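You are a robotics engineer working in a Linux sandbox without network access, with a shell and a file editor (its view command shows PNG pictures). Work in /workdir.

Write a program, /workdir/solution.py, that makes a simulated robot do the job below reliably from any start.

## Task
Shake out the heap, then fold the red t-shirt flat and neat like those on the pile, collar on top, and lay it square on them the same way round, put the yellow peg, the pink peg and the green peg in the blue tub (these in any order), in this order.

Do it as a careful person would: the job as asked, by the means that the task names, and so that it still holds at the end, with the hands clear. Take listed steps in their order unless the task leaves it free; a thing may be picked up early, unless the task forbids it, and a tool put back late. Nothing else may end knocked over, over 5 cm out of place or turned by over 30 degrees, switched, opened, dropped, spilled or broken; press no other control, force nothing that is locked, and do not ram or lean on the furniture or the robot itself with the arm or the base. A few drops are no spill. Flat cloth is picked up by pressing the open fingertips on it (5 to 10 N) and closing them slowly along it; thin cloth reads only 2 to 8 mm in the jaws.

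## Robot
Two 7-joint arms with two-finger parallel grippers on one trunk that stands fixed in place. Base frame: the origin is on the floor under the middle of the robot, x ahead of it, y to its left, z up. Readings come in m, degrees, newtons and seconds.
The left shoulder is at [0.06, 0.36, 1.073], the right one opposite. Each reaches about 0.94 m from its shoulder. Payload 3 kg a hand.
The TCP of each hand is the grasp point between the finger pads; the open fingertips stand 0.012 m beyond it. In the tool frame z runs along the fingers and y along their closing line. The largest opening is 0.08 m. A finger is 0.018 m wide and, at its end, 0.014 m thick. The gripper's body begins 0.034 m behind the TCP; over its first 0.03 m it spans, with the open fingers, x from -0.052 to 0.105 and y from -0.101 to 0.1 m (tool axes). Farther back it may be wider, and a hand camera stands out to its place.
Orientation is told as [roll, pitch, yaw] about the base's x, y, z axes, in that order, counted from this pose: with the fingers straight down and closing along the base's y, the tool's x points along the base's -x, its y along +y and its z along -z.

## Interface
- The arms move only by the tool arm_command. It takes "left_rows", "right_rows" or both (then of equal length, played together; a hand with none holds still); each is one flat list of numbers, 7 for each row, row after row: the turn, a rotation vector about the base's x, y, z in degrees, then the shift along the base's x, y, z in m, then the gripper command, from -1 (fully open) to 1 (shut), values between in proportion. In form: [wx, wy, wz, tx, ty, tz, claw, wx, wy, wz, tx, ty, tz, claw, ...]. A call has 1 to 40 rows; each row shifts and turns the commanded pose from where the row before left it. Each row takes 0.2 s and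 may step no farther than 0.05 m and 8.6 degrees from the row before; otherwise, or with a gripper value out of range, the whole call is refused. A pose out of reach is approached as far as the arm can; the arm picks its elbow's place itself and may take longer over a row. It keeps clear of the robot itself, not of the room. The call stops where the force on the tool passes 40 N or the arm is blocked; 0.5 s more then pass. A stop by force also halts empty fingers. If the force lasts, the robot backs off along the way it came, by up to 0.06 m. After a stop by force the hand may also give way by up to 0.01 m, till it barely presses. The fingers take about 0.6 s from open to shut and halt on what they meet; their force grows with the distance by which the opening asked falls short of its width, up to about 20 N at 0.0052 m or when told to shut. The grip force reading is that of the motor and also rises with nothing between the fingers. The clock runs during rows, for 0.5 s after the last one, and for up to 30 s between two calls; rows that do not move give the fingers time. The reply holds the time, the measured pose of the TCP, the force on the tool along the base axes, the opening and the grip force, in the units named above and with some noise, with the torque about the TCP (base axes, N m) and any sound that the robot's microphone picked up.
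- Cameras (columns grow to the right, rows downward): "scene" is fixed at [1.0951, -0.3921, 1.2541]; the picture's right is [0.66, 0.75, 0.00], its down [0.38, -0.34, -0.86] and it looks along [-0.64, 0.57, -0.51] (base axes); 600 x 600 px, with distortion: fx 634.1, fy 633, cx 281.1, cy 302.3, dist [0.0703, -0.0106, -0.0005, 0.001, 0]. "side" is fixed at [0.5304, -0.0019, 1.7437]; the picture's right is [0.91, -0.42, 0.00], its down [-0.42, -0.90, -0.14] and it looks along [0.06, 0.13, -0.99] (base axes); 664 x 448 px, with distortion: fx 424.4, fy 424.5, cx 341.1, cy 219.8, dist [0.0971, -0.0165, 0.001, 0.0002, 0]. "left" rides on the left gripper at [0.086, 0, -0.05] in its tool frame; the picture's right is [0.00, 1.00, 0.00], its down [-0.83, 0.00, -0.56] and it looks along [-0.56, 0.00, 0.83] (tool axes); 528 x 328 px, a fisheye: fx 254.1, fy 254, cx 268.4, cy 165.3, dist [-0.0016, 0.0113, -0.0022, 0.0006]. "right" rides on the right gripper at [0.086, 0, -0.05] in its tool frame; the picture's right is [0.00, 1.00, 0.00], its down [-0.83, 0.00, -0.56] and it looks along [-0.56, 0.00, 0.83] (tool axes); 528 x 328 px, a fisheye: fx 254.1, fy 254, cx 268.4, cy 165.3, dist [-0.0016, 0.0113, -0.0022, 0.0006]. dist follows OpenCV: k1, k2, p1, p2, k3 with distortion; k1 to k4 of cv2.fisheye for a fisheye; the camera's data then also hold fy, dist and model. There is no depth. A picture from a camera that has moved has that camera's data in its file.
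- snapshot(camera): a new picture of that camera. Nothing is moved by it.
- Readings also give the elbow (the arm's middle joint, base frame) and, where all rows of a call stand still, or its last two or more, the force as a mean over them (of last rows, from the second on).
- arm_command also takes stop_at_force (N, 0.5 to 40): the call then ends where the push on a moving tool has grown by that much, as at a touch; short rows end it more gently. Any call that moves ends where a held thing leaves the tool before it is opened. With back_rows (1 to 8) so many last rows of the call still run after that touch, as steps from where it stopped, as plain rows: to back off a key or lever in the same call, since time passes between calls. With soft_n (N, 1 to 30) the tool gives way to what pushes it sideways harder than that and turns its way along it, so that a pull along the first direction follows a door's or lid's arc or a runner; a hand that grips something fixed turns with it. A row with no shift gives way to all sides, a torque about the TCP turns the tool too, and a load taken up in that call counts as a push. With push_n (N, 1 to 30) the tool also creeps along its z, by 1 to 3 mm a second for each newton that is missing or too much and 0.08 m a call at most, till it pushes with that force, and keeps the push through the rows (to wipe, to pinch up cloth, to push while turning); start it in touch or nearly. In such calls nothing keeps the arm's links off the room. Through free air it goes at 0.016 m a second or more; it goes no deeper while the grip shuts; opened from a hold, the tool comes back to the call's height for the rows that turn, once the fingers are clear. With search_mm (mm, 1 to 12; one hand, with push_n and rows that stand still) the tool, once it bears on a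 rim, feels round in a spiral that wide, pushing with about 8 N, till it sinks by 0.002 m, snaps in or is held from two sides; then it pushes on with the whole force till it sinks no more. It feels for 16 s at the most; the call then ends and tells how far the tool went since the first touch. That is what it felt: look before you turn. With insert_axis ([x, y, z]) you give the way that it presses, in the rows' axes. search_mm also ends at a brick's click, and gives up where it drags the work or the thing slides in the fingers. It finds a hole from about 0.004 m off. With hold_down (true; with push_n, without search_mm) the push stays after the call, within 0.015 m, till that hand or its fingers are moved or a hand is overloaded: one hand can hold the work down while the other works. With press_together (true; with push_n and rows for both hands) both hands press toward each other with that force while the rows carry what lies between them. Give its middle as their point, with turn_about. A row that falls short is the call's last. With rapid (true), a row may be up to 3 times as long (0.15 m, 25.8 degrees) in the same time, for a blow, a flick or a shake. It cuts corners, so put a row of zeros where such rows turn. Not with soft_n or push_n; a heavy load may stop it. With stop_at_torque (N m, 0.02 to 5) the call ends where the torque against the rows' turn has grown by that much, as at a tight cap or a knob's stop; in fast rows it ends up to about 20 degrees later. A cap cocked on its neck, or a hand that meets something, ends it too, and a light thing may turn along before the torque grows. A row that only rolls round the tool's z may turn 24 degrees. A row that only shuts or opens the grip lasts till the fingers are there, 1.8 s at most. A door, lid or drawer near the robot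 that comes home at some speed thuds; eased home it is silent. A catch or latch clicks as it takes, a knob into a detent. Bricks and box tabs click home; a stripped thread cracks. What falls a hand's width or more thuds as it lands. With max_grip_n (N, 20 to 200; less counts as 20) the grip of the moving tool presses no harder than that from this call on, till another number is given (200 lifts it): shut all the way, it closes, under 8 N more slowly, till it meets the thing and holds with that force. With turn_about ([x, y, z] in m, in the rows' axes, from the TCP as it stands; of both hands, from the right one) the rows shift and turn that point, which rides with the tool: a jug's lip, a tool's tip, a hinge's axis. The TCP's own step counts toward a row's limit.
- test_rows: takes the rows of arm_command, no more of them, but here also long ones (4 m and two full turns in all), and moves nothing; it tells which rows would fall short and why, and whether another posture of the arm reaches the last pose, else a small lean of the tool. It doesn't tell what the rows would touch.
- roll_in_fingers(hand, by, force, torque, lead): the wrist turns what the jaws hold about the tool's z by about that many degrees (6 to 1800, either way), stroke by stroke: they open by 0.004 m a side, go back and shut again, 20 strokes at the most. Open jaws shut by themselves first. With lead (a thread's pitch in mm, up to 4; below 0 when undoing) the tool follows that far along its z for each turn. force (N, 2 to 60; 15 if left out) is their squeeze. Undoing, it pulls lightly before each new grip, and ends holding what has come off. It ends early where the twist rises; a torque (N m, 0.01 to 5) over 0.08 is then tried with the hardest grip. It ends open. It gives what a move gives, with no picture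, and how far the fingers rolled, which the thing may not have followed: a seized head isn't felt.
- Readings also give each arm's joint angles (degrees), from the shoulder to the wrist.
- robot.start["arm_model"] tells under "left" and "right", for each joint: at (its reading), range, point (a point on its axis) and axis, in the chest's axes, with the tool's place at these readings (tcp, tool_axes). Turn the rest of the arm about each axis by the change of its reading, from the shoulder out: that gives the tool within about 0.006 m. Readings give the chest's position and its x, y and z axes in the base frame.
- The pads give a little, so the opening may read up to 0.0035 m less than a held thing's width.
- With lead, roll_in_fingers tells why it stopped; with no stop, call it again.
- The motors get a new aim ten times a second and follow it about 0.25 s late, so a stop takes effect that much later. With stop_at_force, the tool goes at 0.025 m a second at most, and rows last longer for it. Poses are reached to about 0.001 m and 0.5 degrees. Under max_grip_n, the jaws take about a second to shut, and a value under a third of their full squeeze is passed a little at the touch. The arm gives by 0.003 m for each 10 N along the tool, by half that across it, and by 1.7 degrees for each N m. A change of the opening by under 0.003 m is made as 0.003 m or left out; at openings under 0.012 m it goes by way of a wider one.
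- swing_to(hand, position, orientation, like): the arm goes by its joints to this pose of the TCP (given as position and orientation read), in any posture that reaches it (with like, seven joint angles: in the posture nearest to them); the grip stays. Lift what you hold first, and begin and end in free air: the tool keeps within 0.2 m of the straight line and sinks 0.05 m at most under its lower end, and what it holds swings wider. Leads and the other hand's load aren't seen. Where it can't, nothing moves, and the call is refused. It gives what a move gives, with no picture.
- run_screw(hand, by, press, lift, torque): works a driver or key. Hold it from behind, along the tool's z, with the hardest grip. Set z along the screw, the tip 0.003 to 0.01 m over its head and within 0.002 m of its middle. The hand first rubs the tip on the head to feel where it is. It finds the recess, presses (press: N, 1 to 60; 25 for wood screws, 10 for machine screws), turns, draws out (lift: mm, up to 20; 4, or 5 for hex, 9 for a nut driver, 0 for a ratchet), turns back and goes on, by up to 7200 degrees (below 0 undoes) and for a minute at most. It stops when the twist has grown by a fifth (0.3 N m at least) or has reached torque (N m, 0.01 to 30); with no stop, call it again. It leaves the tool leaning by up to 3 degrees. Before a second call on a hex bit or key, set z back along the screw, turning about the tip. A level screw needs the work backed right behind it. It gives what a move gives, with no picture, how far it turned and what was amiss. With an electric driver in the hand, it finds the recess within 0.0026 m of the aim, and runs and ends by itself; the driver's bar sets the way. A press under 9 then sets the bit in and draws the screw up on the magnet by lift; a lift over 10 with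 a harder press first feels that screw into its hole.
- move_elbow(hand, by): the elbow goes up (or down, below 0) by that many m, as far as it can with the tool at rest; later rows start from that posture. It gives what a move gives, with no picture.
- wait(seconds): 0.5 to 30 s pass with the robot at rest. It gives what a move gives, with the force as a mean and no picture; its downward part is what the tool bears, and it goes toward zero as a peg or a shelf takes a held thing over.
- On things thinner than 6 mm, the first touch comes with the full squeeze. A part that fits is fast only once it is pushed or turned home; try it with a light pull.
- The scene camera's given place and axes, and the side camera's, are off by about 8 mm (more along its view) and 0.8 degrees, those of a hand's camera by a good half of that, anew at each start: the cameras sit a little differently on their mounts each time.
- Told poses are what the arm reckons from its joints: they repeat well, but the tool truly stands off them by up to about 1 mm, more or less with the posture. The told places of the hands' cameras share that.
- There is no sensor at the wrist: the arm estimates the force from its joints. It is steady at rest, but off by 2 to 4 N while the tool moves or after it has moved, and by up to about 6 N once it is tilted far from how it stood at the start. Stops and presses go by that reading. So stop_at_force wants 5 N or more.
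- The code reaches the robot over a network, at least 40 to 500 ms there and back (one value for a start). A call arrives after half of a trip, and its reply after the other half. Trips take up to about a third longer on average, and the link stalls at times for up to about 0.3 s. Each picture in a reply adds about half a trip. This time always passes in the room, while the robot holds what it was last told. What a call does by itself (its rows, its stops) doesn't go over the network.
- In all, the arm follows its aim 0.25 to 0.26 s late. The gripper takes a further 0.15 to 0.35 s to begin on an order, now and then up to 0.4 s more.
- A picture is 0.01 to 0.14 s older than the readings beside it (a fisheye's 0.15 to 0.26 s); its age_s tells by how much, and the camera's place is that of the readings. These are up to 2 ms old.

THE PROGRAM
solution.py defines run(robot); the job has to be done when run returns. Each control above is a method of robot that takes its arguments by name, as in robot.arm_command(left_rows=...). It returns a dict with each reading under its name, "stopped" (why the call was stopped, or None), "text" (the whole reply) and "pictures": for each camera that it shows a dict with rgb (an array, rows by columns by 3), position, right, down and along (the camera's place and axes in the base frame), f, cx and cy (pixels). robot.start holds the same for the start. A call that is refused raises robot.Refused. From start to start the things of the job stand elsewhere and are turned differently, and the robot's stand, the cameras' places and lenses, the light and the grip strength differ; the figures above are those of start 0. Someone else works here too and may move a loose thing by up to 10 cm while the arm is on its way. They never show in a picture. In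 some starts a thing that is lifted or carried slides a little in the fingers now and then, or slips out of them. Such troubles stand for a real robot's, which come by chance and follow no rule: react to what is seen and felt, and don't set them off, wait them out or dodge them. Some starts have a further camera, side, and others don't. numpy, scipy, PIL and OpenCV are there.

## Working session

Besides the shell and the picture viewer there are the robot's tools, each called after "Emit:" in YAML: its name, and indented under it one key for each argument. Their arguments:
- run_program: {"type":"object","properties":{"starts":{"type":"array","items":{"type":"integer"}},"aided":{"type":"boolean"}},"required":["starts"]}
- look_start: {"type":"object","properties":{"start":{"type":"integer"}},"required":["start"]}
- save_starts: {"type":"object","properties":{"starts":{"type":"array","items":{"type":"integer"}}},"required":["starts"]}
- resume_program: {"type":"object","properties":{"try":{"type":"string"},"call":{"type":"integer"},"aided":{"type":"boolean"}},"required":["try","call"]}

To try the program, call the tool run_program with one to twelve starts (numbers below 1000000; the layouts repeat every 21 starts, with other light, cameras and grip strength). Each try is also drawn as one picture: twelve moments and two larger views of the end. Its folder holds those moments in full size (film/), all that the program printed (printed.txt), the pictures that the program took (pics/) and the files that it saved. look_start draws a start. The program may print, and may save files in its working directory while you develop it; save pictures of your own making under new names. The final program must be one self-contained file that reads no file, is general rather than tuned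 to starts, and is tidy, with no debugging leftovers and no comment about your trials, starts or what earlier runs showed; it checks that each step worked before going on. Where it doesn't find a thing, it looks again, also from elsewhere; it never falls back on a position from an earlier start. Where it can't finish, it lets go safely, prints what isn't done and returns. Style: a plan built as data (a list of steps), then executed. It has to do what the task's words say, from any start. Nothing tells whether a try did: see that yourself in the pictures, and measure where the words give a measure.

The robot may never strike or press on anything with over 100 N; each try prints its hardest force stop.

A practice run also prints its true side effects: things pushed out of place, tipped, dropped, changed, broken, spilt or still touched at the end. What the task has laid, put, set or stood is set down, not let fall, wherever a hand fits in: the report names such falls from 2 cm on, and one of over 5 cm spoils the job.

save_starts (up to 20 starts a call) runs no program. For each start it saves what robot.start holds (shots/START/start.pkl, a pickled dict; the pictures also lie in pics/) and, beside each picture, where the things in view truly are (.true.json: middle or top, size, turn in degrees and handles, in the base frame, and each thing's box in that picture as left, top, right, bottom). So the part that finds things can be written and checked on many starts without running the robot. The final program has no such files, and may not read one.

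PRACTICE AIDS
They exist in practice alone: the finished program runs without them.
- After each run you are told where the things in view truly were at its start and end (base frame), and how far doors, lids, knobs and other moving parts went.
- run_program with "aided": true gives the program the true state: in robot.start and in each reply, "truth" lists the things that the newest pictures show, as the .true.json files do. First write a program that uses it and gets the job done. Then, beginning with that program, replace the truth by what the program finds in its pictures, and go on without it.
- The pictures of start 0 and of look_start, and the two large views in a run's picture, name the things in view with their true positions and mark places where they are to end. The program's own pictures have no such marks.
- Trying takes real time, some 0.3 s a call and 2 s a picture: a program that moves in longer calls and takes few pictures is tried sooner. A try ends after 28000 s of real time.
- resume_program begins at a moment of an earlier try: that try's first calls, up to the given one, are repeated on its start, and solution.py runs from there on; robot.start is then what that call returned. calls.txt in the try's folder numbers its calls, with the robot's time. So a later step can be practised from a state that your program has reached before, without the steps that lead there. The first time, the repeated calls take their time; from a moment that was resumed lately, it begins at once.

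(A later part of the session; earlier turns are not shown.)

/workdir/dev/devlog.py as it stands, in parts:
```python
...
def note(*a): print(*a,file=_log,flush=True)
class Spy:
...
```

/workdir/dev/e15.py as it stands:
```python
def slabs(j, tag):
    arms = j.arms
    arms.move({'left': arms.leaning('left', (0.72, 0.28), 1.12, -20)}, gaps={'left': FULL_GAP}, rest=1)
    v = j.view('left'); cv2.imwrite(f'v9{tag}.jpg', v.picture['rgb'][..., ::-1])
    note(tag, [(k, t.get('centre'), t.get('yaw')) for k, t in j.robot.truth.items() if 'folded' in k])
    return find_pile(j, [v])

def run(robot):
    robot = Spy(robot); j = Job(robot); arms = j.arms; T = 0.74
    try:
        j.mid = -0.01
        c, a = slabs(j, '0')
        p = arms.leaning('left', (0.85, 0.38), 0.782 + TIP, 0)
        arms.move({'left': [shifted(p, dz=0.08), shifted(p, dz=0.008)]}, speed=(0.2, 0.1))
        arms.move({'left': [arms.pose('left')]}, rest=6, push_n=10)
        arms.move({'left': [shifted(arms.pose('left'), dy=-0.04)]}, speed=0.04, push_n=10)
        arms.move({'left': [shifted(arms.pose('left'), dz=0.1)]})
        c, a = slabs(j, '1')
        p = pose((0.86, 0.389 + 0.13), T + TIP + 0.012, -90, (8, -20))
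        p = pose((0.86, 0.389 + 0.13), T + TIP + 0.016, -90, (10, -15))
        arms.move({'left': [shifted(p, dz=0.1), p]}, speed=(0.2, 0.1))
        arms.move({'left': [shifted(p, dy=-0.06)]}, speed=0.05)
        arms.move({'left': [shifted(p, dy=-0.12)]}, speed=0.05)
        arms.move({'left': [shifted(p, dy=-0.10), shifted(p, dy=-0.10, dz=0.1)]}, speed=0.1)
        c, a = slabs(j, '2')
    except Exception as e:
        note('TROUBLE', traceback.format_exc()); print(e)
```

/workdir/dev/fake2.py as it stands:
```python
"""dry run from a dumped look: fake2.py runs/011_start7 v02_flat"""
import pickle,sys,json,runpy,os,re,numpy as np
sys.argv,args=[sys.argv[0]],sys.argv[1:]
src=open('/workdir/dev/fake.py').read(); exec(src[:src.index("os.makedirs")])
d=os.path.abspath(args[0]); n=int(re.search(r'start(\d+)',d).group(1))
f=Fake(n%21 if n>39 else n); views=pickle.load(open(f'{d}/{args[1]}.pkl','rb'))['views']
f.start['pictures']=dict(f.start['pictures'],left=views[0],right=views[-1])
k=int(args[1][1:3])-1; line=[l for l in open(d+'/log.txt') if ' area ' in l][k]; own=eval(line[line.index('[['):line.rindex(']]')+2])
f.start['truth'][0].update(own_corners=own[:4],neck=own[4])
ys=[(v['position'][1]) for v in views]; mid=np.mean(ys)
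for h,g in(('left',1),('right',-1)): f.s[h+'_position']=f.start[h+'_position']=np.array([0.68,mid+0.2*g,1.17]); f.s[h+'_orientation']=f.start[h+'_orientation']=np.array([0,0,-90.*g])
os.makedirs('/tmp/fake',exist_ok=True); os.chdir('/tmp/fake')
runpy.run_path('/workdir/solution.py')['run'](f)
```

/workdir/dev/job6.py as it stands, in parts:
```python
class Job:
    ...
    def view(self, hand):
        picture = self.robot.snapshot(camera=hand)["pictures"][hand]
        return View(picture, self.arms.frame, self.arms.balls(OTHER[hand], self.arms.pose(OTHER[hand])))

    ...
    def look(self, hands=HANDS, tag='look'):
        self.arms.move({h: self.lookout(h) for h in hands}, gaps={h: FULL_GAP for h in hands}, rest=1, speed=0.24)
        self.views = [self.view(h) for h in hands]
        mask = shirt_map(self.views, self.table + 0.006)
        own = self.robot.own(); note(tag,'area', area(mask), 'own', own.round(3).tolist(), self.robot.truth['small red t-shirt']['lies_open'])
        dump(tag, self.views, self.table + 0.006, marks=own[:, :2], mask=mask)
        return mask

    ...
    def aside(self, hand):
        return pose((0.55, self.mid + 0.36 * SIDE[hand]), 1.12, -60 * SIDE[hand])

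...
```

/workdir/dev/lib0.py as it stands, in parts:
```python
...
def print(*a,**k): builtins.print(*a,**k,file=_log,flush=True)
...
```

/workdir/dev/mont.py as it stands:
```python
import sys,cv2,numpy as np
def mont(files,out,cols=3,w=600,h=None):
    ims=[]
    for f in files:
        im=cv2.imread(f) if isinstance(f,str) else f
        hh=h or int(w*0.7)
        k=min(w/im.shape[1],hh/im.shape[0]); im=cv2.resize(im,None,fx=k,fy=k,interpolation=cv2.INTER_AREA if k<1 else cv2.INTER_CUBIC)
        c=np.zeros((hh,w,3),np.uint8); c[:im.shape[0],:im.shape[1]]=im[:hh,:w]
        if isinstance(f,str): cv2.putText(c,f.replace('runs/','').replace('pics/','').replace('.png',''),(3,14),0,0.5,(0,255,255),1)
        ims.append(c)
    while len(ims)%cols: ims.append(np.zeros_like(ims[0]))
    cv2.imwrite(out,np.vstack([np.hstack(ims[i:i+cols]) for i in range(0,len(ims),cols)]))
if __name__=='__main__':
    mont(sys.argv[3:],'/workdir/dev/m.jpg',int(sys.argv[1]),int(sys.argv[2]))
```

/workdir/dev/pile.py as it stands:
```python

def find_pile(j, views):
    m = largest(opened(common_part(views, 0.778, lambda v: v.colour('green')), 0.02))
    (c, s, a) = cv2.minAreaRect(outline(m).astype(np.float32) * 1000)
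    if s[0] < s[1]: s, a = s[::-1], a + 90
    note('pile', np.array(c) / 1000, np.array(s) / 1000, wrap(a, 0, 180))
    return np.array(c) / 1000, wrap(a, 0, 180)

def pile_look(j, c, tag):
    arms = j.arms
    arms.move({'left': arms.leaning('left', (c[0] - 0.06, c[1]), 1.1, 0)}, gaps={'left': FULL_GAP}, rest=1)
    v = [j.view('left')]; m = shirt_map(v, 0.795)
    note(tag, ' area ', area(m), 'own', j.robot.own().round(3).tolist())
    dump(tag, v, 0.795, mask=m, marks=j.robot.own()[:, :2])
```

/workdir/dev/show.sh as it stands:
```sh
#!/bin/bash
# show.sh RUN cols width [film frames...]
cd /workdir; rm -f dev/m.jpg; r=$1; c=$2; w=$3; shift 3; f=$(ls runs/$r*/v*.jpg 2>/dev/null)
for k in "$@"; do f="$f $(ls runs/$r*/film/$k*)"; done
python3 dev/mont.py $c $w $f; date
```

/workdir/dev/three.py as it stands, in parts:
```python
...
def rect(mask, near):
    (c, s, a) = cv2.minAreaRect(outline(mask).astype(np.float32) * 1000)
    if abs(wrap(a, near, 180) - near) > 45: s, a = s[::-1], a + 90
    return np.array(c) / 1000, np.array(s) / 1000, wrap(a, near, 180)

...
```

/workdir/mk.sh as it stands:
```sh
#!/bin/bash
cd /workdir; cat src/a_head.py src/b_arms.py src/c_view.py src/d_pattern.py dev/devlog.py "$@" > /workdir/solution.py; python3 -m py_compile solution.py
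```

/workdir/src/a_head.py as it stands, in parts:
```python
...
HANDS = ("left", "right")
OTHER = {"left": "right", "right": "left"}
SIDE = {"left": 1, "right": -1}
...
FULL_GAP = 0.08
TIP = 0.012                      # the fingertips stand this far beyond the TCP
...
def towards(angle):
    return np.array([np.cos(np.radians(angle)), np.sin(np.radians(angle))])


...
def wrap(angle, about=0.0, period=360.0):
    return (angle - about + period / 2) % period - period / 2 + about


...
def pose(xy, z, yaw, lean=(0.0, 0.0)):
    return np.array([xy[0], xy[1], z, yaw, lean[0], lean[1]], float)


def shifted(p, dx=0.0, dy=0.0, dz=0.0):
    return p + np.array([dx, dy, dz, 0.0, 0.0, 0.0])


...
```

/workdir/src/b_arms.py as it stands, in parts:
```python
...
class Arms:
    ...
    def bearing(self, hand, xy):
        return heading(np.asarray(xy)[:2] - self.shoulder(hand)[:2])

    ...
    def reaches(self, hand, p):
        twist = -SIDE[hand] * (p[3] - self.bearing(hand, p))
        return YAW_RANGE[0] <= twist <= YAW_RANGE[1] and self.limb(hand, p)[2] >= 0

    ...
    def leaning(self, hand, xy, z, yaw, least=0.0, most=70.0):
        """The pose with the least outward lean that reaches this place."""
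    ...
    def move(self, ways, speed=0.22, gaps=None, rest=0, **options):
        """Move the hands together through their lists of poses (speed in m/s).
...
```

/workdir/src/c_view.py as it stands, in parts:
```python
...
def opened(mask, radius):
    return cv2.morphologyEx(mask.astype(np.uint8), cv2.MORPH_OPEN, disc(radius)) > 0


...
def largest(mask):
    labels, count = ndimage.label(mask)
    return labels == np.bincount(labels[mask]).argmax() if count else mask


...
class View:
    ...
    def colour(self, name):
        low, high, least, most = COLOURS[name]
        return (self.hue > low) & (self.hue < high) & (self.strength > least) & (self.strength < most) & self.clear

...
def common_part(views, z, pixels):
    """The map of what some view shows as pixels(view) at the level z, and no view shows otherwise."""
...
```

```bash
cd /workdir && cut -c1-230 runs/021_start19/log.txt; dev/show.sh 021 3 528
```

```text
  #1 t=181.1 w=99  L[0.72  0.28  1.119][  0   0 -20]F[ 0.1 -2.  -0.2] 79.7mm 0.1N  
0 [('folded green t-shirt', [0.867, 0.389, 0.771], -86.0), ('folded blue t-shirt', [0.871, 0.393, 0.75], -87.0)]
pile [0.856 0.387] [0.212 0.181] 5.440331935882568
  #3 t=185.1 w=102  L[0.85  0.38  0.803][0 0 0]F[ 0.1 -0.6  0. ] 79.7mm 0.0N  
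  #4 t=187.3 w=104 {'push_n': 10} L[0.85  0.38  0.788][0 0 0]F[-2.8 -2.3  7.2] 79.7mm 0.0N  
  #5 t=189.3 w=106 {'push_n': 10} L[0.851 0.341 0.788][0 0 0]F[-0.8  2.7  9.2] 79.5mm 0.0N  
  #6 t=190.7 w=107  L[0.85  0.34  0.882][0 0 0]F[-0.3 -1.3 -1.3] 79.7mm 0.0N  
  #7 t=193.2 w=109  L[0.72  0.281 1.121][  0   0 -20]F[ 0.2 -0.6 -0.4] 79.7mm 0.2N  
1 [('folded green t-shirt', [0.869, 0.378, 0.771], -86.0), ('folded blue t-shirt', [0.873, 0.383, 0.75], -87.0)]
pile [0.858 0.377] [0.212 0.18 ] 5.31454610824585
  #9 t=197.8 w=113  L[0.86  0.519 0.769][ 11 -15 -91]F[-0.1 -1.6 -0.2] 79.7mm 0.0N  
  #10 t=200.0 w=114  L[0.86  0.459 0.768][ 10 -15 -91]F[-1.4  0.   0.3] 79.7mm 0.1N  
  #11 t=202.1 w=117  L[0.86  0.4   0.767][ 10 -15 -91]F[-0.8 -1.2 -1. ] 79.7mm 0.2N  
  #12 t=204.1 w=118  L[0.86  0.419 0.867][ 10 -15 -92]F[-0.7 -1.4 -0.8] 79.7mm 0.1N  
  #13 t=207.5 w=120  L[0.72  0.28  1.121][  0   0 -20]F[ 0.7 -1.8 -1.1] 79.7mm 0.1N  
2 [('folded green t-shirt', [0.874, 0.29, 0.771], -83.0), ('folded blue t-shirt', [0.877, 0.311, 0.75], -78.0)]
pile [0.864 0.289] [0.213 0.18 ] 7.765166282653809
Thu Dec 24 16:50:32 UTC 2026
```

View /workdir/dev/m.jpg

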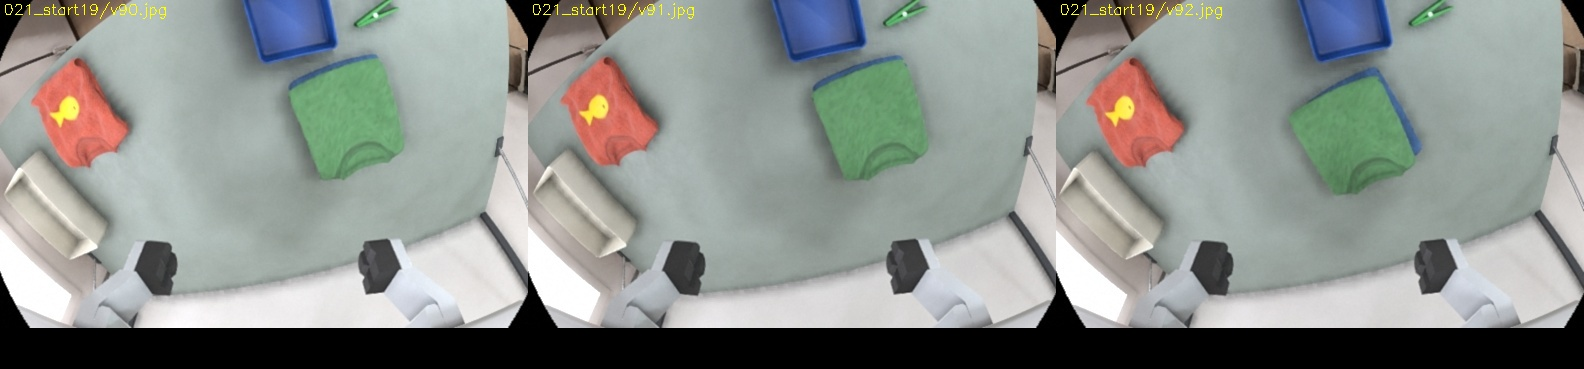

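```bash
cd /workdir && python3 - <<'E'
s=open('dev/e15.py').read()
s=s[:s.index("def run")]+'''def run(robot):
    robot = Spy(robot); j = Job(robot); arms = j.arms; T = 0.74
    try:
        j.mid = -0.01
        c, a = slabs(j, '0')
        for tag, xy, n, step in (('1', (0.85, 0.385), 20, [0, -0.10, 0, 0, 0, 0]), ('2', (0.85, 0.285), 15, [0, -0.08, 0, 0, 0, 0]), ('3', (0.845, 0.21), 20, [-0.08, -0.06, 0, -15, 0, 0])):
            p = arms.leaning('left', xy, 0.782 + TIP, 0)
            arms.move({'left': [shifted(p, dz=0.08), shifted(p, dz=0.004)]}, speed=(0.2, 0.1))
            arms.move({'left': [arms.pose('left')]}, rest=8, push_n=n)
            arms.move({'left': [arms.pose('left') + step]}, speed=0.05, push_n=n)
            arms.move({'left': [shifted(arms.pose('left'), dz=0.1)]})
            c, a = slabs(j, tag)
    except Exception as e:
        note('TROUBLE', traceback.format_exc()); print(e)
'''
open('dev/e15.py','w').write(s)
E
./mk.sh dev/job6.py dev/three.py dev/pile.py dev/e15.py
```

```text
(no output)
```

Emit:
resume_program:
  try: "020_start19"
  call: 64
  aided: true

```text
start 19: the program ran to its end; ended at 189 s after 5 calls; force stops 1, the hardest at 40 N; side effects: tee pile is still touched; picture: runs/022_start19/film.png
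truly, at the start (base frame, m): small red t-shirt middle [0.767, -0.01, 0.772], its own corners (two of the hem, then the upper outer ends) [[0.846, -0.005, 0.741], [0.774, -0.014, 0.741], [0.718, 0.089, 0.741], [0.822, -0.086, 0.741]], the middle of its top edge [0.683, 0.013, 0.745], 20% lying open; yellow peg middle [0.58, 0.504, 0.749], turned -101.0 degrees; peg tub top [0.645, 0.342, 0.744], turned -96.0 degrees; pink peg middle [0.63, 0.505, 0.749], turned -95.0 degrees; green peg middle [0.687, 0.482, 0.749], turned -74.0 degrees; blue tub middle [0.645, 0.342, 0.765], turned -96.0 degrees
truly, at the end (base frame, m): small red t-shirt middle [0.636, -0.13, 0.753], its own corners (two of the hem, then the upper outer ends) [[0.731, -0.077, 0.745], [0.717, -0.211, 0.748], [0.681, -0.117, 0.755], [0.707, -0.119, 0.75]], the middle of its top edge [0.746, -0.143, 0.742], 30% lying open; yellow peg middle [0.58, 0.504, 0.749], turned -101.0 degrees; peg tub top [0.645, 0.342, 0.744], turned -96.0 degrees; pink peg middle [0.63, 0.505, 0.749], turned -95.0 degrees; green peg middle [0.687, 0.482, 0.749], turned -74.0 degrees; folded green t-shirt middle [0.869, 0.38, 0.769], turned -86.0 degrees; folded blue t-shirt middle [0.873, 0.384, 0.75], turned -87.0 degrees; blue tub middle [0.645, 0.342, 0.765], turned -96.0 degrees
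stopped in row 3 (left hand): the force on the tool passed its limit at 40 N (the readings are from after the stop); the commanded pose is now the measured one
```

```bash
cd /workdir && cut -c1-230 runs/022_start19/log.txt; dev/show.sh 022 4 400
```

```text
  #1 t=181.1 w=2  L[0.72  0.28  1.119][  0   0 -20]F[ 0.1 -2.  -0.2] 79.7mm 0.0N  
0 [('folded green t-shirt', [0.867, 0.389, 0.771], -86.0), ('folded blue t-shirt', [0.871, 0.393, 0.75], -87.0)]
pile [0.858 0.387] [0.214 0.18 ] 5.194429397583008
  #3 t=185.0 w=6  L[0.85  0.384 0.799][0 0 0]F[ 0.6 -0.7  0. ] 79.7mm 0.0N  
  #4 t=187.7 w=10 {'push_n': 20} L[0.85  0.384 0.787][0 0 0]F[-6.5 -1.2 19.7] 79.7mm 0.1N  
  #5 t=189.2 w=13 {'push_n': 20} L[0.852 0.371 0.789][0 0 0]F[-2.6 -2.4  4.3] 79.8mm 0.4N stopped in row 3 (left hand): the force on the tool passed its limit at 40 N (the readings 
TROUBLE Traceback (most recent call last):
  File "solution.py", line 664, in run
    arms.move({'left': [arms.pose('left') + step]}, speed=0.05, push_n=n)
    ~~~~~~~~~^^^^^^^^^^^^^^^^^^^^^^^^^^^^^^^^^^^^^^^^^^^^^^^^^^^^^^^^^^^^
  File "solution.py", line 200, in move
    raise Trouble(stopped)
<run_path>.Trouble: stopped in row 3 (left hand): the force on the tool passed its limit at 40 N (the readings are from after the stop); the commanded pose is now the measured one

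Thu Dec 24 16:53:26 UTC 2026
```

View /workdir/dev/m.jpg

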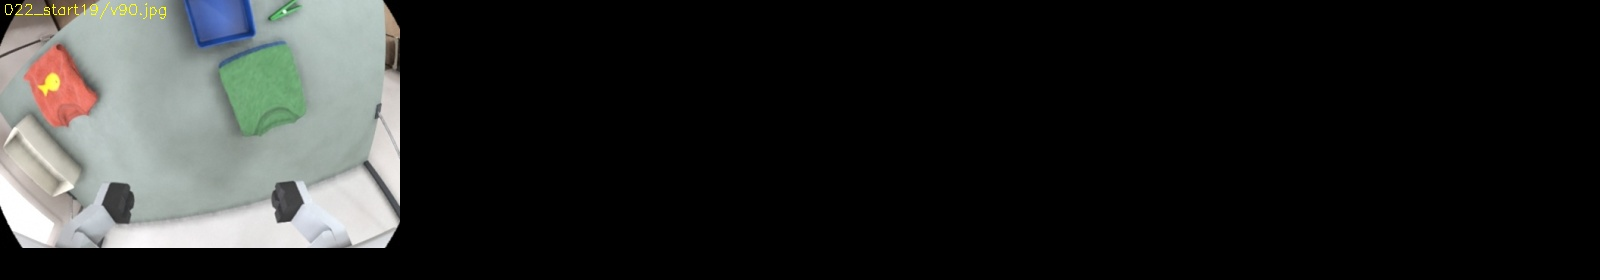

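```bash
cd /workdir && python3 - <<'E'
s=open('dev/e15.py').read()
s=s[:s.index("def run")]+'''def run(robot):
    robot = Spy(robot); j = Job(robot); arms = j.arms; T = 0.74
    j.mid = -0.01
    c, a = slabs(j, '0')
    for tag, n, v, yaw, step, keep in (('1', 10, 0.012, 0, [0, -0.04, 0, 0, 0, 0], 1), ('2', 6, 0.02, -90, [0, -0.04, 0, 0, 0, 0], 1), ('3', 10, 0.02, -90, [0, -0.04, 0, 0, 0, 0], 0), ('4', 14, 0.012, -90, [0, -0.04, 0, 0, 0, 0], 1)):
        try:
            p = arms.leaning('left', (0.835, c[1]), 0.782 + TIP, yaw)
            arms.move({'left': [shifted(p, dz=0.08), shifted(p, dz=0.0)]}, speed=(0.2, 0.1))
            arms.move({'left': [arms.pose('left')]}, rest=10, push_n=n)
            for k in range(2):
                arms.move({'left': [arms.pose('left') + np.array(step) / 2]}, speed=v, **({'push_n': n} if keep else {}))
        except Exception as e:
            note('TROUBLE', e)
        arms.move({'left': [shifted(arms.pose('left'), dz=0.1)]})
        c, a = slabs(j, tag)
'''
open('dev/e15.py','w').write(s)
E
./mk.sh dev/job6.py dev/three.py dev/pile.py dev/e15.py
```

```text
(no output)
```

Emit:
resume_program:
  try: "020_start19"
  call: 64
  aided: true

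```text
start 19: the program ran to its end; ended at 245 s after 30 calls; force stops 0; side effects: tee pile was pushed out of place; picture: runs/023_start19/film.png
truly, at the start (base frame, m): small red t-shirt middle [0.767, -0.01, 0.772], its own corners (two of the hem, then the upper outer ends) [[0.846, -0.005, 0.741], [0.774, -0.014, 0.741], [0.718, 0.089, 0.741], [0.822, -0.086, 0.741]], the middle of its top edge [0.683, 0.013, 0.745], 20% lying open; yellow peg middle [0.58, 0.504, 0.749], turned -101.0 degrees; peg tub top [0.645, 0.342, 0.744], turned -96.0 degrees; pink peg middle [0.63, 0.505, 0.749], turned -95.0 degrees; green peg middle [0.687, 0.482, 0.749], turned -74.0 degrees; blue tub middle [0.645, 0.342, 0.765], turned -96.0 degrees
truly, at the end (base frame, m): small red t-shirt middle [0.636, -0.13, 0.753], its own corners (two of the hem, then the upper outer ends) [[0.731, -0.077, 0.745], [0.717, -0.211, 0.748], [0.681, -0.117, 0.755], [0.707, -0.119, 0.75]], the middle of its top edge [0.746, -0.143, 0.742], 30% lying open; yellow peg middle [0.58, 0.504, 0.749], turned -101.0 degrees; peg tub top [0.645, 0.342, 0.744], turned -96.0 degrees; pink peg middle [0.63, 0.505, 0.749], turned -95.0 degrees; green peg middle [0.687, 0.482, 0.749], turned -74.0 degrees; blue tub middle [0.645, 0.342, 0.765], turned -96.0 degrees; folded green t-shirt middle [0.873, 0.303, 0.771], turned -83.0 degrees; folded blue t-shirt middle [0.876, 0.31, 0.75], turned -85.0 degrees
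```

```bash
cd /workdir && cut -c1-170 runs/023_start19/log.txt | grep -v "^pile"
```

```text
  #1 t=181.1 w=2  L[0.72  0.281 1.12 ][  0   0 -20]F[ 0.4 -2.  -0.3] 79.7mm 0.0N  
0 [('folded green t-shirt', [0.867, 0.389, 0.771], -86.0), ('folded blue t-shirt', [0.871, 0.393, 0.75], -87.0)]
  #3 t=185.0 w=6  L[0.835 0.386 0.795][0 0 0]F[ 0.3 -1.1 -0.3] 79.7mm 0.1N  
  #4 t=188.1 w=10 {'push_n': 10} L[0.835 0.386 0.788][0 0 0]F[-1.5 -2.1  9.6] 79.7mm 0.1N  
  #5 t=190.8 w=16 {'push_n': 10} L[0.835 0.368 0.788][0 0 0]F[-1.8  3.5  8.8] 79.8mm 0.3N  
  #6 t=193.4 w=21 {'push_n': 10} L[0.836 0.349 0.788][0 0 0]F[-1.4  4.5  9.4] 79.2mm 0.0N  
  #7 t=194.8 w=23  L[0.834 0.347 0.883][0 0 0]F[ 0.6 -0.5 -1. ] 79.7mm 0.2N  
  #8 t=197.3 w=25  L[0.72  0.28  1.121][  0   0 -20]F[-0.1 -0.5  0.3] 79.7mm 0.1N  
1 [('folded green t-shirt', [0.869, 0.373, 0.771], -86.0), ('folded blue t-shirt', [0.873, 0.377, 0.75], -87.0)]
  #10 t=201.5 w=30  L[0.836 0.372 0.794][  0   0 -90]F[ 0.8 -0.3  0.2] 79.5mm 0.1N  
  #11 t=204.6 w=36 {'push_n': 6} L[0.836 0.372 0.789][  0   0 -90]F[ 0.1 -1.9  5.6] 79.5mm 0.0N  
  #12 t=206.4 w=40 {'push_n': 6} L[0.836 0.354 0.789][  0   0 -90]F[-2.3  3.9  8.5] 79.7mm 0.0N  
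  #13 t=208.3 w=43 {'push_n': 6} L[0.836 0.334 0.789][  0   0 -90]F[-0.8  3.5  6.5] 79.7mm 0.0N  
  #14 t=209.7 w=45  L[0.835 0.332 0.884][  0   0 -90]F[ 0.2 -0.9 -0.8] 79.7mm 0.1N  
  #15 t=212.6 w=48  L[0.72  0.28  1.121][  0   0 -20]F[ 0.2 -0.6 -0.8] 79.7mm 0.1N  
2 [('folded green t-shirt', [0.87, 0.357, 0.771], -85.0), ('folded blue t-shirt', [0.874, 0.363, 0.75], -86.0)]
  #17 t=216.7 w=52  L[0.836 0.355 0.794][  0   0 -90]F[-1.  -1.4  0.8] 79.7mm 0.0N  
  #18 t=219.8 w=56 {'push_n': 10} L[0.836 0.355 0.788][  0   0 -90]F[-2.1 -2.9  9.6] 79.7mm 0.1N  
  #19 t=221.6 w=59  L[0.836 0.338 0.788][  0   0 -90]F[-0.9  4.6  9. ] 79.5mm 0.1N  
  #20 t=223.5 w=61  L[0.836 0.318 0.788][  0   0 -90]F[1.1 4.7 8.2] 79.5mm 0.1N  
  #21 t=225.0 w=63  L[0.835 0.315 0.882][  0   0 -90]F[ 0.3 -1.6 -1.9] 79.7mm 0.0N  
  #22 t=227.9 w=65  L[0.72  0.28  1.121][  0   0 -20]F[ 0.4 -1.1 -0.2] 79.7mm 0.0N  
3 [('folded green t-shirt', [0.871, 0.332, 0.771], -84.0), ('folded blue t-shirt', [0.874, 0.339, 0.75], -85.0)]
  #24 t=232.0 w=69  L[0.836 0.332 0.794][  0   0 -90]F[ 0.7 -1.6  2.6] 79.7mm 0.0N  
  #25 t=235.1 w=73 {'push_n': 14} L[0.836 0.332 0.787][  0   0 -90]F[-3.1  0.9 14.9] 79.8mm 0.8N  
  #26 t=237.8 w=77 {'push_n': 14} L[0.837 0.316 0.788][  0   0 -90]F[ 2.   7.8 11.9] 79.7mm 0.1N  
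  #27 t=240.5 w=83 {'push_n': 14} L[0.837 0.296 0.787][  0   0 -90]F[-0.3  6.7 14.9] 79.4mm 0.1N  
  #28 t=241.9 w=86  L[0.835 0.292 0.878][  0   0 -90]F[-1.3 -1.2  0. ] 79.7mm 0.1N  
  #29 t=244.8 w=89  L[0.721 0.279 1.12 ][  0   0 -20]F[-0.5 -1.7 -1.1] 79.7mm 0.1N  
4 [('folded green t-shirt', [0.873, 0.303, 0.771], -83.0), ('folded blue t-shirt', [0.876, 0.31, 0.75], -85.0)]
```

```bash
cd /workdir
python3 - <<'E'
s=open('dev/e15.py').read()
s=s[:s.index("def run")]+'''def run(robot):
    robot = Spy(robot); j = Job(robot); arms = j.arms; T = 0.74
    j.mid = -0.01
    arms.move({'right': j.aside('right')})
    c, a = slabs(j, '0')
    for tag, n, v, yaw, lean, dx, step in (('1', 20, 0.012, 0, (0, 0), -0.04, [0, 0.04, 0, 0, 0, 0]), ('2', 10, 0.012, -90, (12, 0), -0.105, [0, -0.04, 0, 0, 0, 0]), ('3', 14, 0.02, 0, (20, 0), -0.03, [-0.03, 0, 0, 0, 0, 0]), ('4', 25, 0.008, 0, (0, 0), -0.03, [0.03, 0, 0, 0, 0, 0])):
        try:
            p = pose((min(c[0] + dx, 0.84), c[1]), 0.782 + TIP + (0.004 if tag == '3' else -0.008 if tag == '2' else 0), yaw, lean)
            arms.move({'left': [shifted(p, dz=0.08), shifted(p, dz=0.002)]}, speed=(0.2, 0.1))
            arms.move({'left': [arms.pose('left')]}, rest=8, push_n=n)
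            arms.move({'left': [arms.pose('left') + np.array(step)]}, speed=v, push_n=n)
        except Exception as e:
            note('TROUBLE', e)
        arms.move({'left': [shifted(arms.pose('left'), dz=0.1)]})
        c, a = slabs(j, tag)
'''
open('dev/e15.py','w').write(s)
E
./mk.sh dev/job6.py dev/three.py dev/pile.py dev/e15.py
```

```text
(no output)
```

Emit:
run_program:
  starts: [5,8,13,17]
  aided: true

```text
start 5: the program ran to its end; ended at 54 s after 24 calls; force stops 2, the hardest at 40 N; side effects: none; picture: runs/024_start5/film.png
truly, at the start (base frame, m): small red t-shirt middle [0.767, -0.009, 0.772], its own corners (two of the hem, then the upper outer ends) [[0.846, -0.005, 0.741], [0.774, -0.014, 0.741], [0.718, 0.089, 0.741], [0.822, -0.086, 0.741]], the middle of its top edge [0.683, 0.013, 0.745], 20% lying open; yellow peg middle [0.57, 0.5, 0.749], turned -91.0 degrees; peg tub top [0.624, 0.276, 0.744], turned -72.0 degrees; pink peg middle [0.629, 0.446, 0.749], turned -101.0 degrees; green peg middle [0.688, 0.472, 0.749], turned -105.0 degrees; blue tub middle [0.624, 0.276, 0.765], turned -72.0 degrees
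truly, at the end (base frame, m): small red t-shirt middle [0.767, -0.009, 0.772], its own corners (two of the hem, then the upper outer ends) [[0.846, -0.005, 0.741], [0.774, -0.014, 0.741], [0.718, 0.089, 0.741], [0.822, -0.086, 0.741]], the middle of its top edge [0.683, 0.013, 0.745], 20% lying open; yellow peg middle [0.57, 0.5, 0.749], turned -91.0 degrees; peg tub top [0.624, 0.276, 0.744], turned -72.0 degrees; pink peg middle [0.629, 0.446, 0.749], turned -101.0 degrees; green peg middle [0.688, 0.472, 0.749], turned -105.0 degrees; blue tub middle [0.624, 0.276, 0.765], turned -72.0 degrees; folded green t-shirt middle [0.898, 0.374, 0.771], turned -90.0 degrees; folded blue t-shirt middle [0.898, 0.375, 0.75], turned -92.0 degrees; washing basket middle [0.791, -0.361, 0.785], turned 8.0 degrees

start 8: the program ran to its end; ended at 52 s after 27 calls; force stops 2, the hardest at 40 N; side effects: none; picture: runs/024_start8/film.png
truly, at the start (base frame, m): small red t-shirt middle [0.77, -0.013, 0.775], its own corners (two of the hem, then the upper outer ends) [[0.763, -0.057, 0.741], [0.743, -0.007, 0.742], [0.76, 0.103, 0.741], [0.828, -0.053, 0.741]], the middle of its top edge [0.771, 0.017, 0.796], 18% lying open; yellow peg middle [0.57, 0.49, 0.749], turned -93.0 degrees; peg tub top [0.626, 0.324, 0.744], turned -85.0 degrees; pink peg middle [0.633, 0.49, 0.749], turned -107.0 degrees; green peg middle [0.709, 0.501, 0.749], turned -59.0 degrees; blue tub middle [0.626, 0.324, 0.765], turned -85.0 degrees
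truly, at the end (base frame, m): small red t-shirt middle [0.77, -0.013, 0.775], its own corners (two of the hem, then the upper outer ends) [[0.763, -0.057, 0.741], [0.743, -0.007, 0.742], [0.76, 0.103, 0.741], [0.828, -0.053, 0.741]], the middle of its top edge [0.771, 0.017, 0.796], 18% lying open; yellow peg middle [0.57, 0.49, 0.749], turned -93.0 degrees; peg tub top [0.616, 0.324, 0.744], turned -86.0 degrees; pink peg middle [0.633, 0.49, 0.749], turned -107.0 degrees; green peg middle [0.709, 0.501, 0.749], turned -59.0 degrees; folded green t-shirt middle [0.855, 0.281, 0.771], turned -102.0 degrees; blue tub middle [0.616, 0.324, 0.765], turned -86.0 degrees; folded blue t-shirt middle [0.854, 0.28, 0.75], turned -104.0 degrees; washing basket middle [0.727, -0.413, 0.785], turned 3.0 degrees

start 13: the program ran to its end; ended at 55 s after 27 calls; force stops 2, the hardest at 40 N; side effects: none; picture: runs/024_start13/film.png
truly, at the start (base frame, m): small red t-shirt middle [0.77, -0.013, 0.775], its own corners (two of the hem, then the upper outer ends) [[0.763, -0.057, 0.741], [0.743, -0.007, 0.742], [0.761, 0.102, 0.741], [0.828, -0.053, 0.741]], the middle of its top edge [0.771, 0.016, 0.796], 18% lying open; yellow peg middle [0.577, 0.486, 0.749], turned -77.0 degrees; peg tub top [0.611, 0.286, 0.744], turned -83.0 degrees; pink peg middle [0.642, 0.46, 0.749], turned -92.0 degrees; green peg middle [0.703, 0.45, 0.749], turned -101.0 degrees; blue tub middle [0.611, 0.286, 0.765], turned -83.0 degrees
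truly, at the end (base frame, m): small red t-shirt middle [0.77, -0.013, 0.775], its own corners (two of the hem, then the upper outer ends) [[0.763, -0.057, 0.741], [0.743, -0.007, 0.742], [0.761, 0.102, 0.741], [0.828, -0.053, 0.741]], the middle of its top edge [0.771, 0.016, 0.796], 18% lying open; yellow peg middle [0.577, 0.486, 0.749], turned -77.0 degrees; peg tub top [0.611, 0.286, 0.744], turned -83.0 degrees; pink peg middle [0.642, 0.46, 0.749], turned -92.0 degrees; green peg middle [0.703, 0.45, 0.749], turned -101.0 degrees; blue tub middle [0.611, 0.286, 0.765], turned -83.0 degrees; folded green t-shirt middle [0.89, 0.35, 0.771], turned -81.0 degrees; folded blue t-shirt middle [0.892, 0.359, 0.75], turned -82.0 degrees; washing basket middle [0.816, -0.424, 0.785], turned 1.0 degrees

start 17: the program ran to its end; ended at 49 s after 26 calls; force stops 3, the hardest at 40 N; side effects: none; picture: runs/024_start17/film.png
truly, at the start (base frame, m): small red t-shirt middle [0.77, -0.013, 0.775], its own corners (two of the hem, then the upper outer ends) [[0.763, -0.057, 0.741], [0.743, -0.007, 0.742], [0.761, 0.102, 0.741], [0.828, -0.053, 0.741]], the middle of its top edge [0.771, 0.016, 0.796], 18% lying open; yellow peg middle [0.572, 0.502, 0.749], turned -94.0 degrees; peg tub top [0.62, 0.369, 0.744], turned -88.0 degrees; pink peg middle [0.63, 0.51, 0.749], turned -99.0 degrees; green peg middle [0.684, 0.504, 0.749], turned -100.0 degrees; blue tub middle [0.62, 0.369, 0.765], turned -88.0 degrees
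truly, at the end (base frame, m): small red t-shirt middle [0.77, -0.013, 0.775], its own corners (two of the hem, then the upper outer ends) [[0.763, -0.057, 0.741], [0.743, -0.007, 0.742], [0.761, 0.102, 0.741], [0.828, -0.053, 0.741]], the middle of its top edge [0.771, 0.016, 0.796], 18% lying open; yellow peg middle [0.572, 0.502, 0.749], turned -94.0 degrees; peg tub top [0.611, 0.37, 0.744], turned -90.0 degrees; pink peg middle [0.63, 0.51, 0.749], turned -99.0 degrees; green peg middle [0.684, 0.504, 0.749], turned -100.0 degrees; folded green t-shirt middle [0.867, 0.312, 0.771], turned -98.0 degrees; blue tub middle [0.611, 0.37, 0.765], turned -90.0 degrees; folded blue t-shirt middle [0.867, 0.31, 0.75], turned -100.0 degrees; washing basket middle [0.754, -0.389, 0.785], turned 7.0 degrees
```

```bash
cd /workdir && for d in runs/024*; do echo $d; grep "push_n\|folded\|TROUB" $d/log.txt | cut -c1-150 | sed 's/folded //g;s/ t-shirt//g'; done
```

```text
runs/024_start13
0 [('green', [0.894, 0.379, 0.771], -84.0), ('blue', [0.897, 0.385, 0.75], -85.0)]
  #5 t=10.6 w=9 {'push_n': 20} L[0.84  0.386 0.788][0 0 0]F[-8.  -1.8 19.2] 79.9mm 0.0N  
  #6 t=12.5 w=12 {'push_n': 20} L[0.842 0.393 0.79 ][0 0 0]F[-3.6 -1.   5.7] 79.9mm 0.1N stopped in row 7 (left hand): the force on the tool passed it
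TROUBLE stopped in row 7 (left hand): the force on the tool passed its limit at 40 N (the readings are from after the stop); the commanded pose is now
1 [('green', [0.895, 0.383, 0.771], -84.0), ('blue', [0.899, 0.388, 0.75], -85.0)]
  #11 t=22.5 w=24 {'push_n': 10} L[0.784 0.388 0.78 ][ 13   0 -90]F[-4.2 -0.6  9.4] 79.6mm 0.1N  
  #12 t=26.6 w=30 {'push_n': 10} L[0.785 0.351 0.78 ][ 13   0 -89]F[-1.5  5.5  9.6] 79.9mm 0.1N  
2 [('green', [0.898, 0.35, 0.771], -80.0), ('blue', [0.9, 0.359, 0.75], -82.0)]
  #17 t=36.9 w=42 {'push_n': 14} L[0.845 0.356 0.791][  0 -20   0]F[-5.5 -0.3 12.5] 79.9mm 0.0N  
  #18 t=39.1 w=46 {'push_n': 14} L[0.823 0.356 0.791][  0 -21   0]F[ 9.1  0.5 17.9] 79.9mm 0.1N  
3 [('green', [0.88, 0.35, 0.771], -80.0), ('blue', [0.882, 0.359, 0.75], -82.0)]
  #23 t=48.5 w=57 {'push_n': 25} L[0.841 0.354 0.788][0 0 0]F[-9.4  0.6 25.1] 79.9mm 0.0N  
  #24 t=50.8 w=62 {'push_n': 25} L[0.853 0.354 0.79 ][0 0 0]F[-2.5 -1.   5.9] 79.9mm 0.0N stopped in row 9 (left hand): the force on the tool passed i
TROUBLE stopped in row 9 (left hand): the force on the tool passed its limit at 40 N (the readings are from after the stop); the commanded pose is now
4 [('green', [0.89, 0.35, 0.771], -81.0), ('blue', [0.892, 0.359, 0.75], -82.0)]
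runs/024_start17
0 [('green', [0.858, 0.335, 0.771], -101.0), ('blue', [0.859, 0.331, 0.75], -102.0)]
  #5 t=10.8 w=9 {'push_n': 20} L[0.81  0.338 0.787][0 0 0]F[-6.6 -1.1 19.7] 80.0mm 0.1N  
  #6 t=13.2 w=14 {'push_n': 20} L[0.813 0.353 0.789][0 0 0]F[-0.5 -0.7  5.7] 80.0mm 0.0N stopped in row 9 (left hand): the force on the tool passed it
TROUBLE stopped in row 9 (left hand): the force on the tool passed its limit at 40 N (the readings are from after the stop); the commanded pose is now
1 [('green', [0.86, 0.345, 0.771], -101.0), ('blue', [0.861, 0.34, 0.75], -102.0)]
  #11 t=22.7 w=24 {'push_n': 10} L[0.75  0.346 0.782][ 12   0 -90]F[-0.5 -1.3  9.5] 79.6mm 0.1N  
  #12 t=26.7 w=31 {'push_n': 10} L[0.752 0.308 0.778][ 13   0 -90]F[ 0.9  5.4 11. ] 80.0mm 0.4N  
2 [('green', [0.863, 0.312, 0.771], -98.0), ('blue', [0.863, 0.31, 0.75], -100.0)]
  #17 t=35.6 w=41 {'push_n': 14} L[0.828 0.314 0.793][  0 -20   0]F[ 0.2 -0.8  2.8] 80.0mm 0.1N stopped in row 6 (left hand): the force on the tool pa
TROUBLE stopped in row 6 (left hand): the force on the tool passed its limit at 40 N (the readings are from after the stop); the commanded pose is now
3 [('green', [0.865, 0.312, 0.771], -98.0), ('blue', [0.864, 0.31, 0.75], -100.0)]
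  #22 t=44.3 w=52 {'push_n': 25} L[0.826 0.313 0.787][ 0  0 -1]F[-8.6  0.8 23.8] 80.0mm 0.0N  
  #23 t=45.4 w=55 {'push_n': 25} L[0.829 0.313 0.789][ 0  0 -1]F[-2.8 -0.3  7.7] 80.0mm 0.1N stopped in row 3 (left hand): the force on the tool passe
TROUBLE stopped in row 3 (left hand): the force on the tool passed its limit at 40 N (the readings are from after the stop); the commanded pose is now
4 [('green', [0.867, 0.312, 0.771], -98.0), ('blue', [0.867, 0.31, 0.75], -100.0)]
runs/024_start5
0 [('green', [0.891, 0.378, 0.771], -93.0), ('blue', [0.892, 0.376, 0.75], -95.0)]
  #5 t=11.7 w=11 {'push_n': 20} L[0.841 0.376 0.788][0 0 0]F[-8.1 -2.2 20.6] 80.0mm 0.1N  
  #6 t=16.0 w=19 {'push_n': 20} L[0.843 0.413 0.788][0 0 0]F[ 1.2 -7.6 19.1] 79.5mm 0.0N  
1 [('green', [0.894, 0.407, 0.771], -94.0), ('blue', [0.895, 0.405, 0.75], -95.0)]
  #11 t=27.0 w=31 {'push_n': 10} L[0.781 0.406 0.78 ][ 13   0 -90]F[-3.6 -1.4  7.7] 79.8mm 0.1N  
  #12 t=31.3 w=38 {'push_n': 10} L[0.783 0.367 0.78 ][ 13   0 -89]F[0.4 2.4 9.5] 80.0mm 0.1N  
2 [('green', [0.896, 0.374, 0.771], -90.0), ('blue', [0.897, 0.375, 0.75], -92.0)]
  #17 t=41.3 w=50 {'push_n': 14} L[0.843 0.373 0.795][  0 -20   0]F[0.2 0.8 2.9] 80.0mm 0.1N stopped in row 4 (left hand): the force on the tool passe
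TROUBLE stopped in row 4 (left hand): the force on the tool passed its limit at 40 N (the readings are from after the stop); the commanded pose is now
3 [('green', [0.898, 0.374, 0.771], -90.0), ('blue', [0.898, 0.375, 0.75], -92.0)]
TROUBLE stopped in row 12 (left hand): the force on the tool passed its limit at 40 N (the readings are from after the stop); the commanded pose is no
4 [('green', [0.898, 0.374, 0.771], -90.0), ('blue', [0.898, 0.375, 0.75], -92.0)]
runs/024_start8
0 [('green', [0.863, 0.312, 0.771], -106.0), ('blue', [0.864, 0.311, 0.75], -107.0)]
  #5 t=10.8 w=10 {'push_n': 20} L[0.819 0.305 0.786][0 0 0]F[-8.7 -2.  19.8] 80.0mm 0.1N  
  #6 t=12.6 w=13 {'push_n': 20} L[0.821 0.31  0.788][0 0 0]F[-4.7 -2.6  5.8] 79.9mm 0.1N stopped in row 6 (left hand): the force on the tool passed it
TROUBLE stopped in row 6 (left hand): the force on the tool passed its limit at 40 N (the readings are from after the stop); the commanded pose is now
1 [('green', [0.865, 0.315, 0.771], -106.0), ('blue', [0.865, 0.314, 0.75], -107.0)]
  #11 t=22.1 w=23 {'push_n': 10} L[0.757 0.307 0.781][ 12   0 -90]F[-0.8 -1.5  9. ] 79.8mm 0.0N  
  #12 t=26.1 w=30 {'push_n': 10} L[0.76  0.269 0.777][ 13   0 -90]F[-2.2  3.7  9.2] 80.0mm 0.0N  
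2 [('green', [0.867, 0.282, 0.771], -102.0), ('blue', [0.867, 0.28, 0.75], -103.0)]
  #17 t=35.8 w=42 {'push_n': 14} L[0.838 0.274 0.789][  0 -20   0]F[-6.5 -2.3 11.4] 79.9mm 0.1N  
  #18 t=38.0 w=46 {'push_n': 14} L[0.817 0.273 0.789][  0 -21   0]F[10.9 -2.4 16.4] 79.9mm 0.0N  
3 [('green', [0.85, 0.281, 0.771], -102.0), ('blue', [0.849, 0.28, 0.75], -104.0)]
  #23 t=46.9 w=57 {'push_n': 25} L[0.816 0.272 0.786][0 0 0]F[-12.5   0.6  25.1] 80.0mm 0.0N  
  #24 t=48.5 w=60 {'push_n': 25} L[0.822 0.271 0.788][0 0 0]F[-4.1 -0.2  5.5] 79.9mm 0.1N stopped in row 6 (left hand): the force on the tool passed i
TROUBLE stopped in row 6 (left hand): the force on the tool passed its limit at 40 N (the readings are from after the stop); the commanded pose is now
4 [('green', [0.855, 0.281, 0.771], -102.0), ('blue', [0.854, 0.28, 0.75], -104.0)]
```

```bash
cd /workdir
cat > dev/pile2.py <<'E'

PILE = np.array([0.229, 0.189]); PILE_H = 0.042

def over(j, xy, tag):
    arms = j.arms
    arms.move({'left': arms.leaning('left', np.asarray(xy) - (0.11, 0), j.table + 0.38, 0)}, gaps={'left': FULL_GAP}, rest=1)
    v = j.view('left'); cv2.imwrite(f'v9{tag}.jpg', v.picture['rgb'][..., ::-1])
    note(tag, [(k[7:11], t.get('centre'), t.get('yaw') + 90) for k, t in j.robot.truth.items() if 'folded' in k], j.robot.truth['blue tub']['centre'])
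    return v

def pile_pose(j, xy, tag):
    v = over(j, xy, tag)
    m = largest(opened(common_part([v], j.table + 0.036, lambda v: v.colour('green')), 0.02))
    c, s, a = rect(m, 0); c = c + towards(a) * 0.008; note('pile', c, s, a)
    return np.r_[c, a]

def against(j, hand, at, side, offset, lean, flip, back=0.0):
    """side: inward normal relative to the pile's heading"""
    n = at[2] + side; u, t = towards(n), towards(n + 90)
    depth = PILE[0 if side == 0 else 1] / 2 + 0.009 + 0.012 * np.sin(np.radians(lean)) + back
    xy = at[:2] - u * depth + t * offset
    yaw = wrap(n + 180 * flip, j.arms.bearing(hand, xy) - SIDE[hand] * 45)
    roll = 5 * np.sign(t @ towards(j.arms.bearing(hand, xy))) * (side != 0)
    return pose(xy, j.table + 0.006 + TIP + 0.009 * np.sin(np.radians(lean)) + 0.054 * abs(np.sin(np.radians(roll))), yaw, u * lean + t * roll)

def shove(j, start, goal, side, lean):
    arms = j.arms; way = goal[:2] - start[:2]
    mean = (start + goal) / 2; u, t = towards(mean[2] + side), towards(mean[2] + side + 90)
    ideal = -PILE[0 if side == 0 else 1] / 2 * (way @ t) / (way @ u) - 0.012 * (goal[2] - start[2]) / 57.3 / np.linalg.norm(way)
    found = []
    for hand in HANDS:
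        for flip in (0, 1):
            for offset in np.arange(-0.06, 0.061, 0.005):
                path = [against(j, hand, start, side, offset, lean, flip, 0.02)] + [against(j, hand, start + (goal - start) * k, side, offset, lean, flip) for k in np.linspace(0, 1, 5)]
                if all(arms.reaches(hand, p) for p in path):
                    found.append((abs(offset - ideal) + 0.002 * (hand == 'right'), hand, offset, path))
    miss, hand, offset, path = min(found, key=lambda f: f[0]); note('shove', hand, start, goal, 'ideal', round(ideal, 3), 'offset', round(offset, 3))
    o = OTHER[hand]
    if hand == 'right': arms.move({'left': j.aside('left')})
    arms.move({hand: [shifted(path[0], dx=-0.03, dz=0.14), shifted(path[0], dz=0.07), path[0]]}, speed=(0.22, 0.2, 0.1), gaps={hand: FULL_GAP})
    end = path[-1] - np.r_[0.02 * towards(goal[2] + side), 0, 0, 0, 0]
    arms.move({hand: path[1:] + [end, shifted(end, dx=-0.02, dz=0.12)]}, speed=[0.05] * 6 + [0.15])
    if hand == 'right': arms.move({'right': j.aside('right')})

def pull(j, at, way):
    arms = j.arms; u = towards(at[2])
    p = pose(at[:2] - u * (PILE[0] / 2 - 0.022), j.table + PILE_H + TIP - 0.008, at[2] - 90, u * 12)
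    arms.move({'left': [shifted(p, dz=0.08), shifted(p, dz=0.002)]}, speed=(0.2, 0.1))
    arms.move({'left': [arms.pose('left')]}, rest=6, push_n=10)
    arms.move({'left': [shifted(arms.pose('left'), *way / 0.85)]}, speed=0.015, push_n=10)
    arms.move({'left': [shifted(arms.pose('left'), dz=0.1)]})
E
cat > dev/e16.py <<'E'

def run(robot):
    robot = Spy(robot); j = Job(robot); arms = j.arms; T = 0.74
    try:
        j.mid = -0.01
        arms.move({'right': j.aside('right')})
        home = at = pile_pose(j, (0.86, 0.38), '0')
        shove(j, at, np.array([0.85, 0.11, -8]), -90, 5)
        at = pile_pose(j, (0.85, 0.11), '1')
        pull(j, at, np.array([0.775, 0.11]) - at[:2])
        at = pile_pose(j, (0.775, 0.11), '2')
        mask = j.look(tag='packet'); c, s, a = rect(mask, 0); note(c, s, a)
    except Exception as e:
        note('TROUBLE', traceback.format_exc()); print(e)
E
./mk.sh dev/job6.py dev/three.py dev/pile2.py dev/e16.py; python3 dev/fake2.py runs/020_start19 v01_packet; tail -20 /tmp/fake/log.txt | cut -c1-200
```

```text
max() iterable argument is empty
  #1 t=1.7 w=0  R[ 0.55 -0.37  1.12][ 0  0 60]F[0. 0. 0.] 80.0mm 0.1N  
  #2 t=5.0 w=0  L[0.75 0.38 1.12][0 0 0]F[0. 0. 0.] 80.0mm 0.1N  
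0 [] [0.645, 0.342, 0.765]
TROUBLE Traceback (most recent call last):
  File "/workdir/solution.py", line 690, in run
    home = at = pile_pose(j, (0.86, 0.38), '0')
                ~~~~~~~~~^^^^^^^^^^^^^^^^^^^^^^
  File "/workdir/solution.py", line 646, in pile_pose
    c, s, a = rect(m, 0); c = c + towards(a) * 0.008; note('pile', c, s, a)
              ~~~~^^^^^^
  File "/workdir/solution.py", line 604, in rect
    (c, s, a) = cv2.minAreaRect(outline(mask).astype(np.float32) * 1000)
                                ~~~~~~~^^^^^^
  File "/workdir/solution.py", line 269, in outline
    return place_of(max(contours, key=len)[:, 0])
                    ~~~^^^^^^^^^^^^^^^^^^^
ValueError: max() iterable argument is empty
```

Emit:
resume_program:
  try: "020_start19"
  call: 64
  aided: true

```text
start 19: the program ran to its end; ended at 227 s after 16 calls; force stops 0; side effects: tee pile was pushed out of place; picture: runs/025_start19/film.png
truly, at the start (base frame, m): small red t-shirt middle [0.767, -0.01, 0.772], its own corners (two of the hem, then the upper outer ends) [[0.846, -0.005, 0.741], [0.774, -0.014, 0.741], [0.718, 0.089, 0.741], [0.822, -0.086, 0.741]], the middle of its top edge [0.683, 0.013, 0.745], 20% lying open; yellow peg middle [0.58, 0.504, 0.749], turned -101.0 degrees; peg tub top [0.645, 0.342, 0.744], turned -96.0 degrees; pink peg middle [0.63, 0.505, 0.749], turned -95.0 degrees; green peg middle [0.687, 0.482, 0.749], turned -74.0 degrees; blue tub middle [0.645, 0.342, 0.765], turned -96.0 degrees
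truly, at the end (base frame, m): small red t-shirt middle [0.636, -0.13, 0.753], its own corners (two of the hem, then the upper outer ends) [[0.731, -0.077, 0.745], [0.717, -0.211, 0.748], [0.681, -0.117, 0.755], [0.707, -0.119, 0.75]], the middle of its top edge [0.746, -0.143, 0.742], 30% lying open; yellow peg middle [0.58, 0.504, 0.749], turned -101.0 degrees; peg tub top [0.645, 0.342, 0.744], turned -96.0 degrees; pink peg middle [0.63, 0.505, 0.749], turned -95.0 degrees; green peg middle [0.687, 0.482, 0.749], turned -74.0 degrees; folded green t-shirt middle [0.765, 0.111, 0.771], turned -99.0 degrees; folded blue t-shirt middle [0.772, 0.105, 0.75], turned -101.0 degrees; blue tub middle [0.645, 0.342, 0.765], turned -96.0 degrees
```

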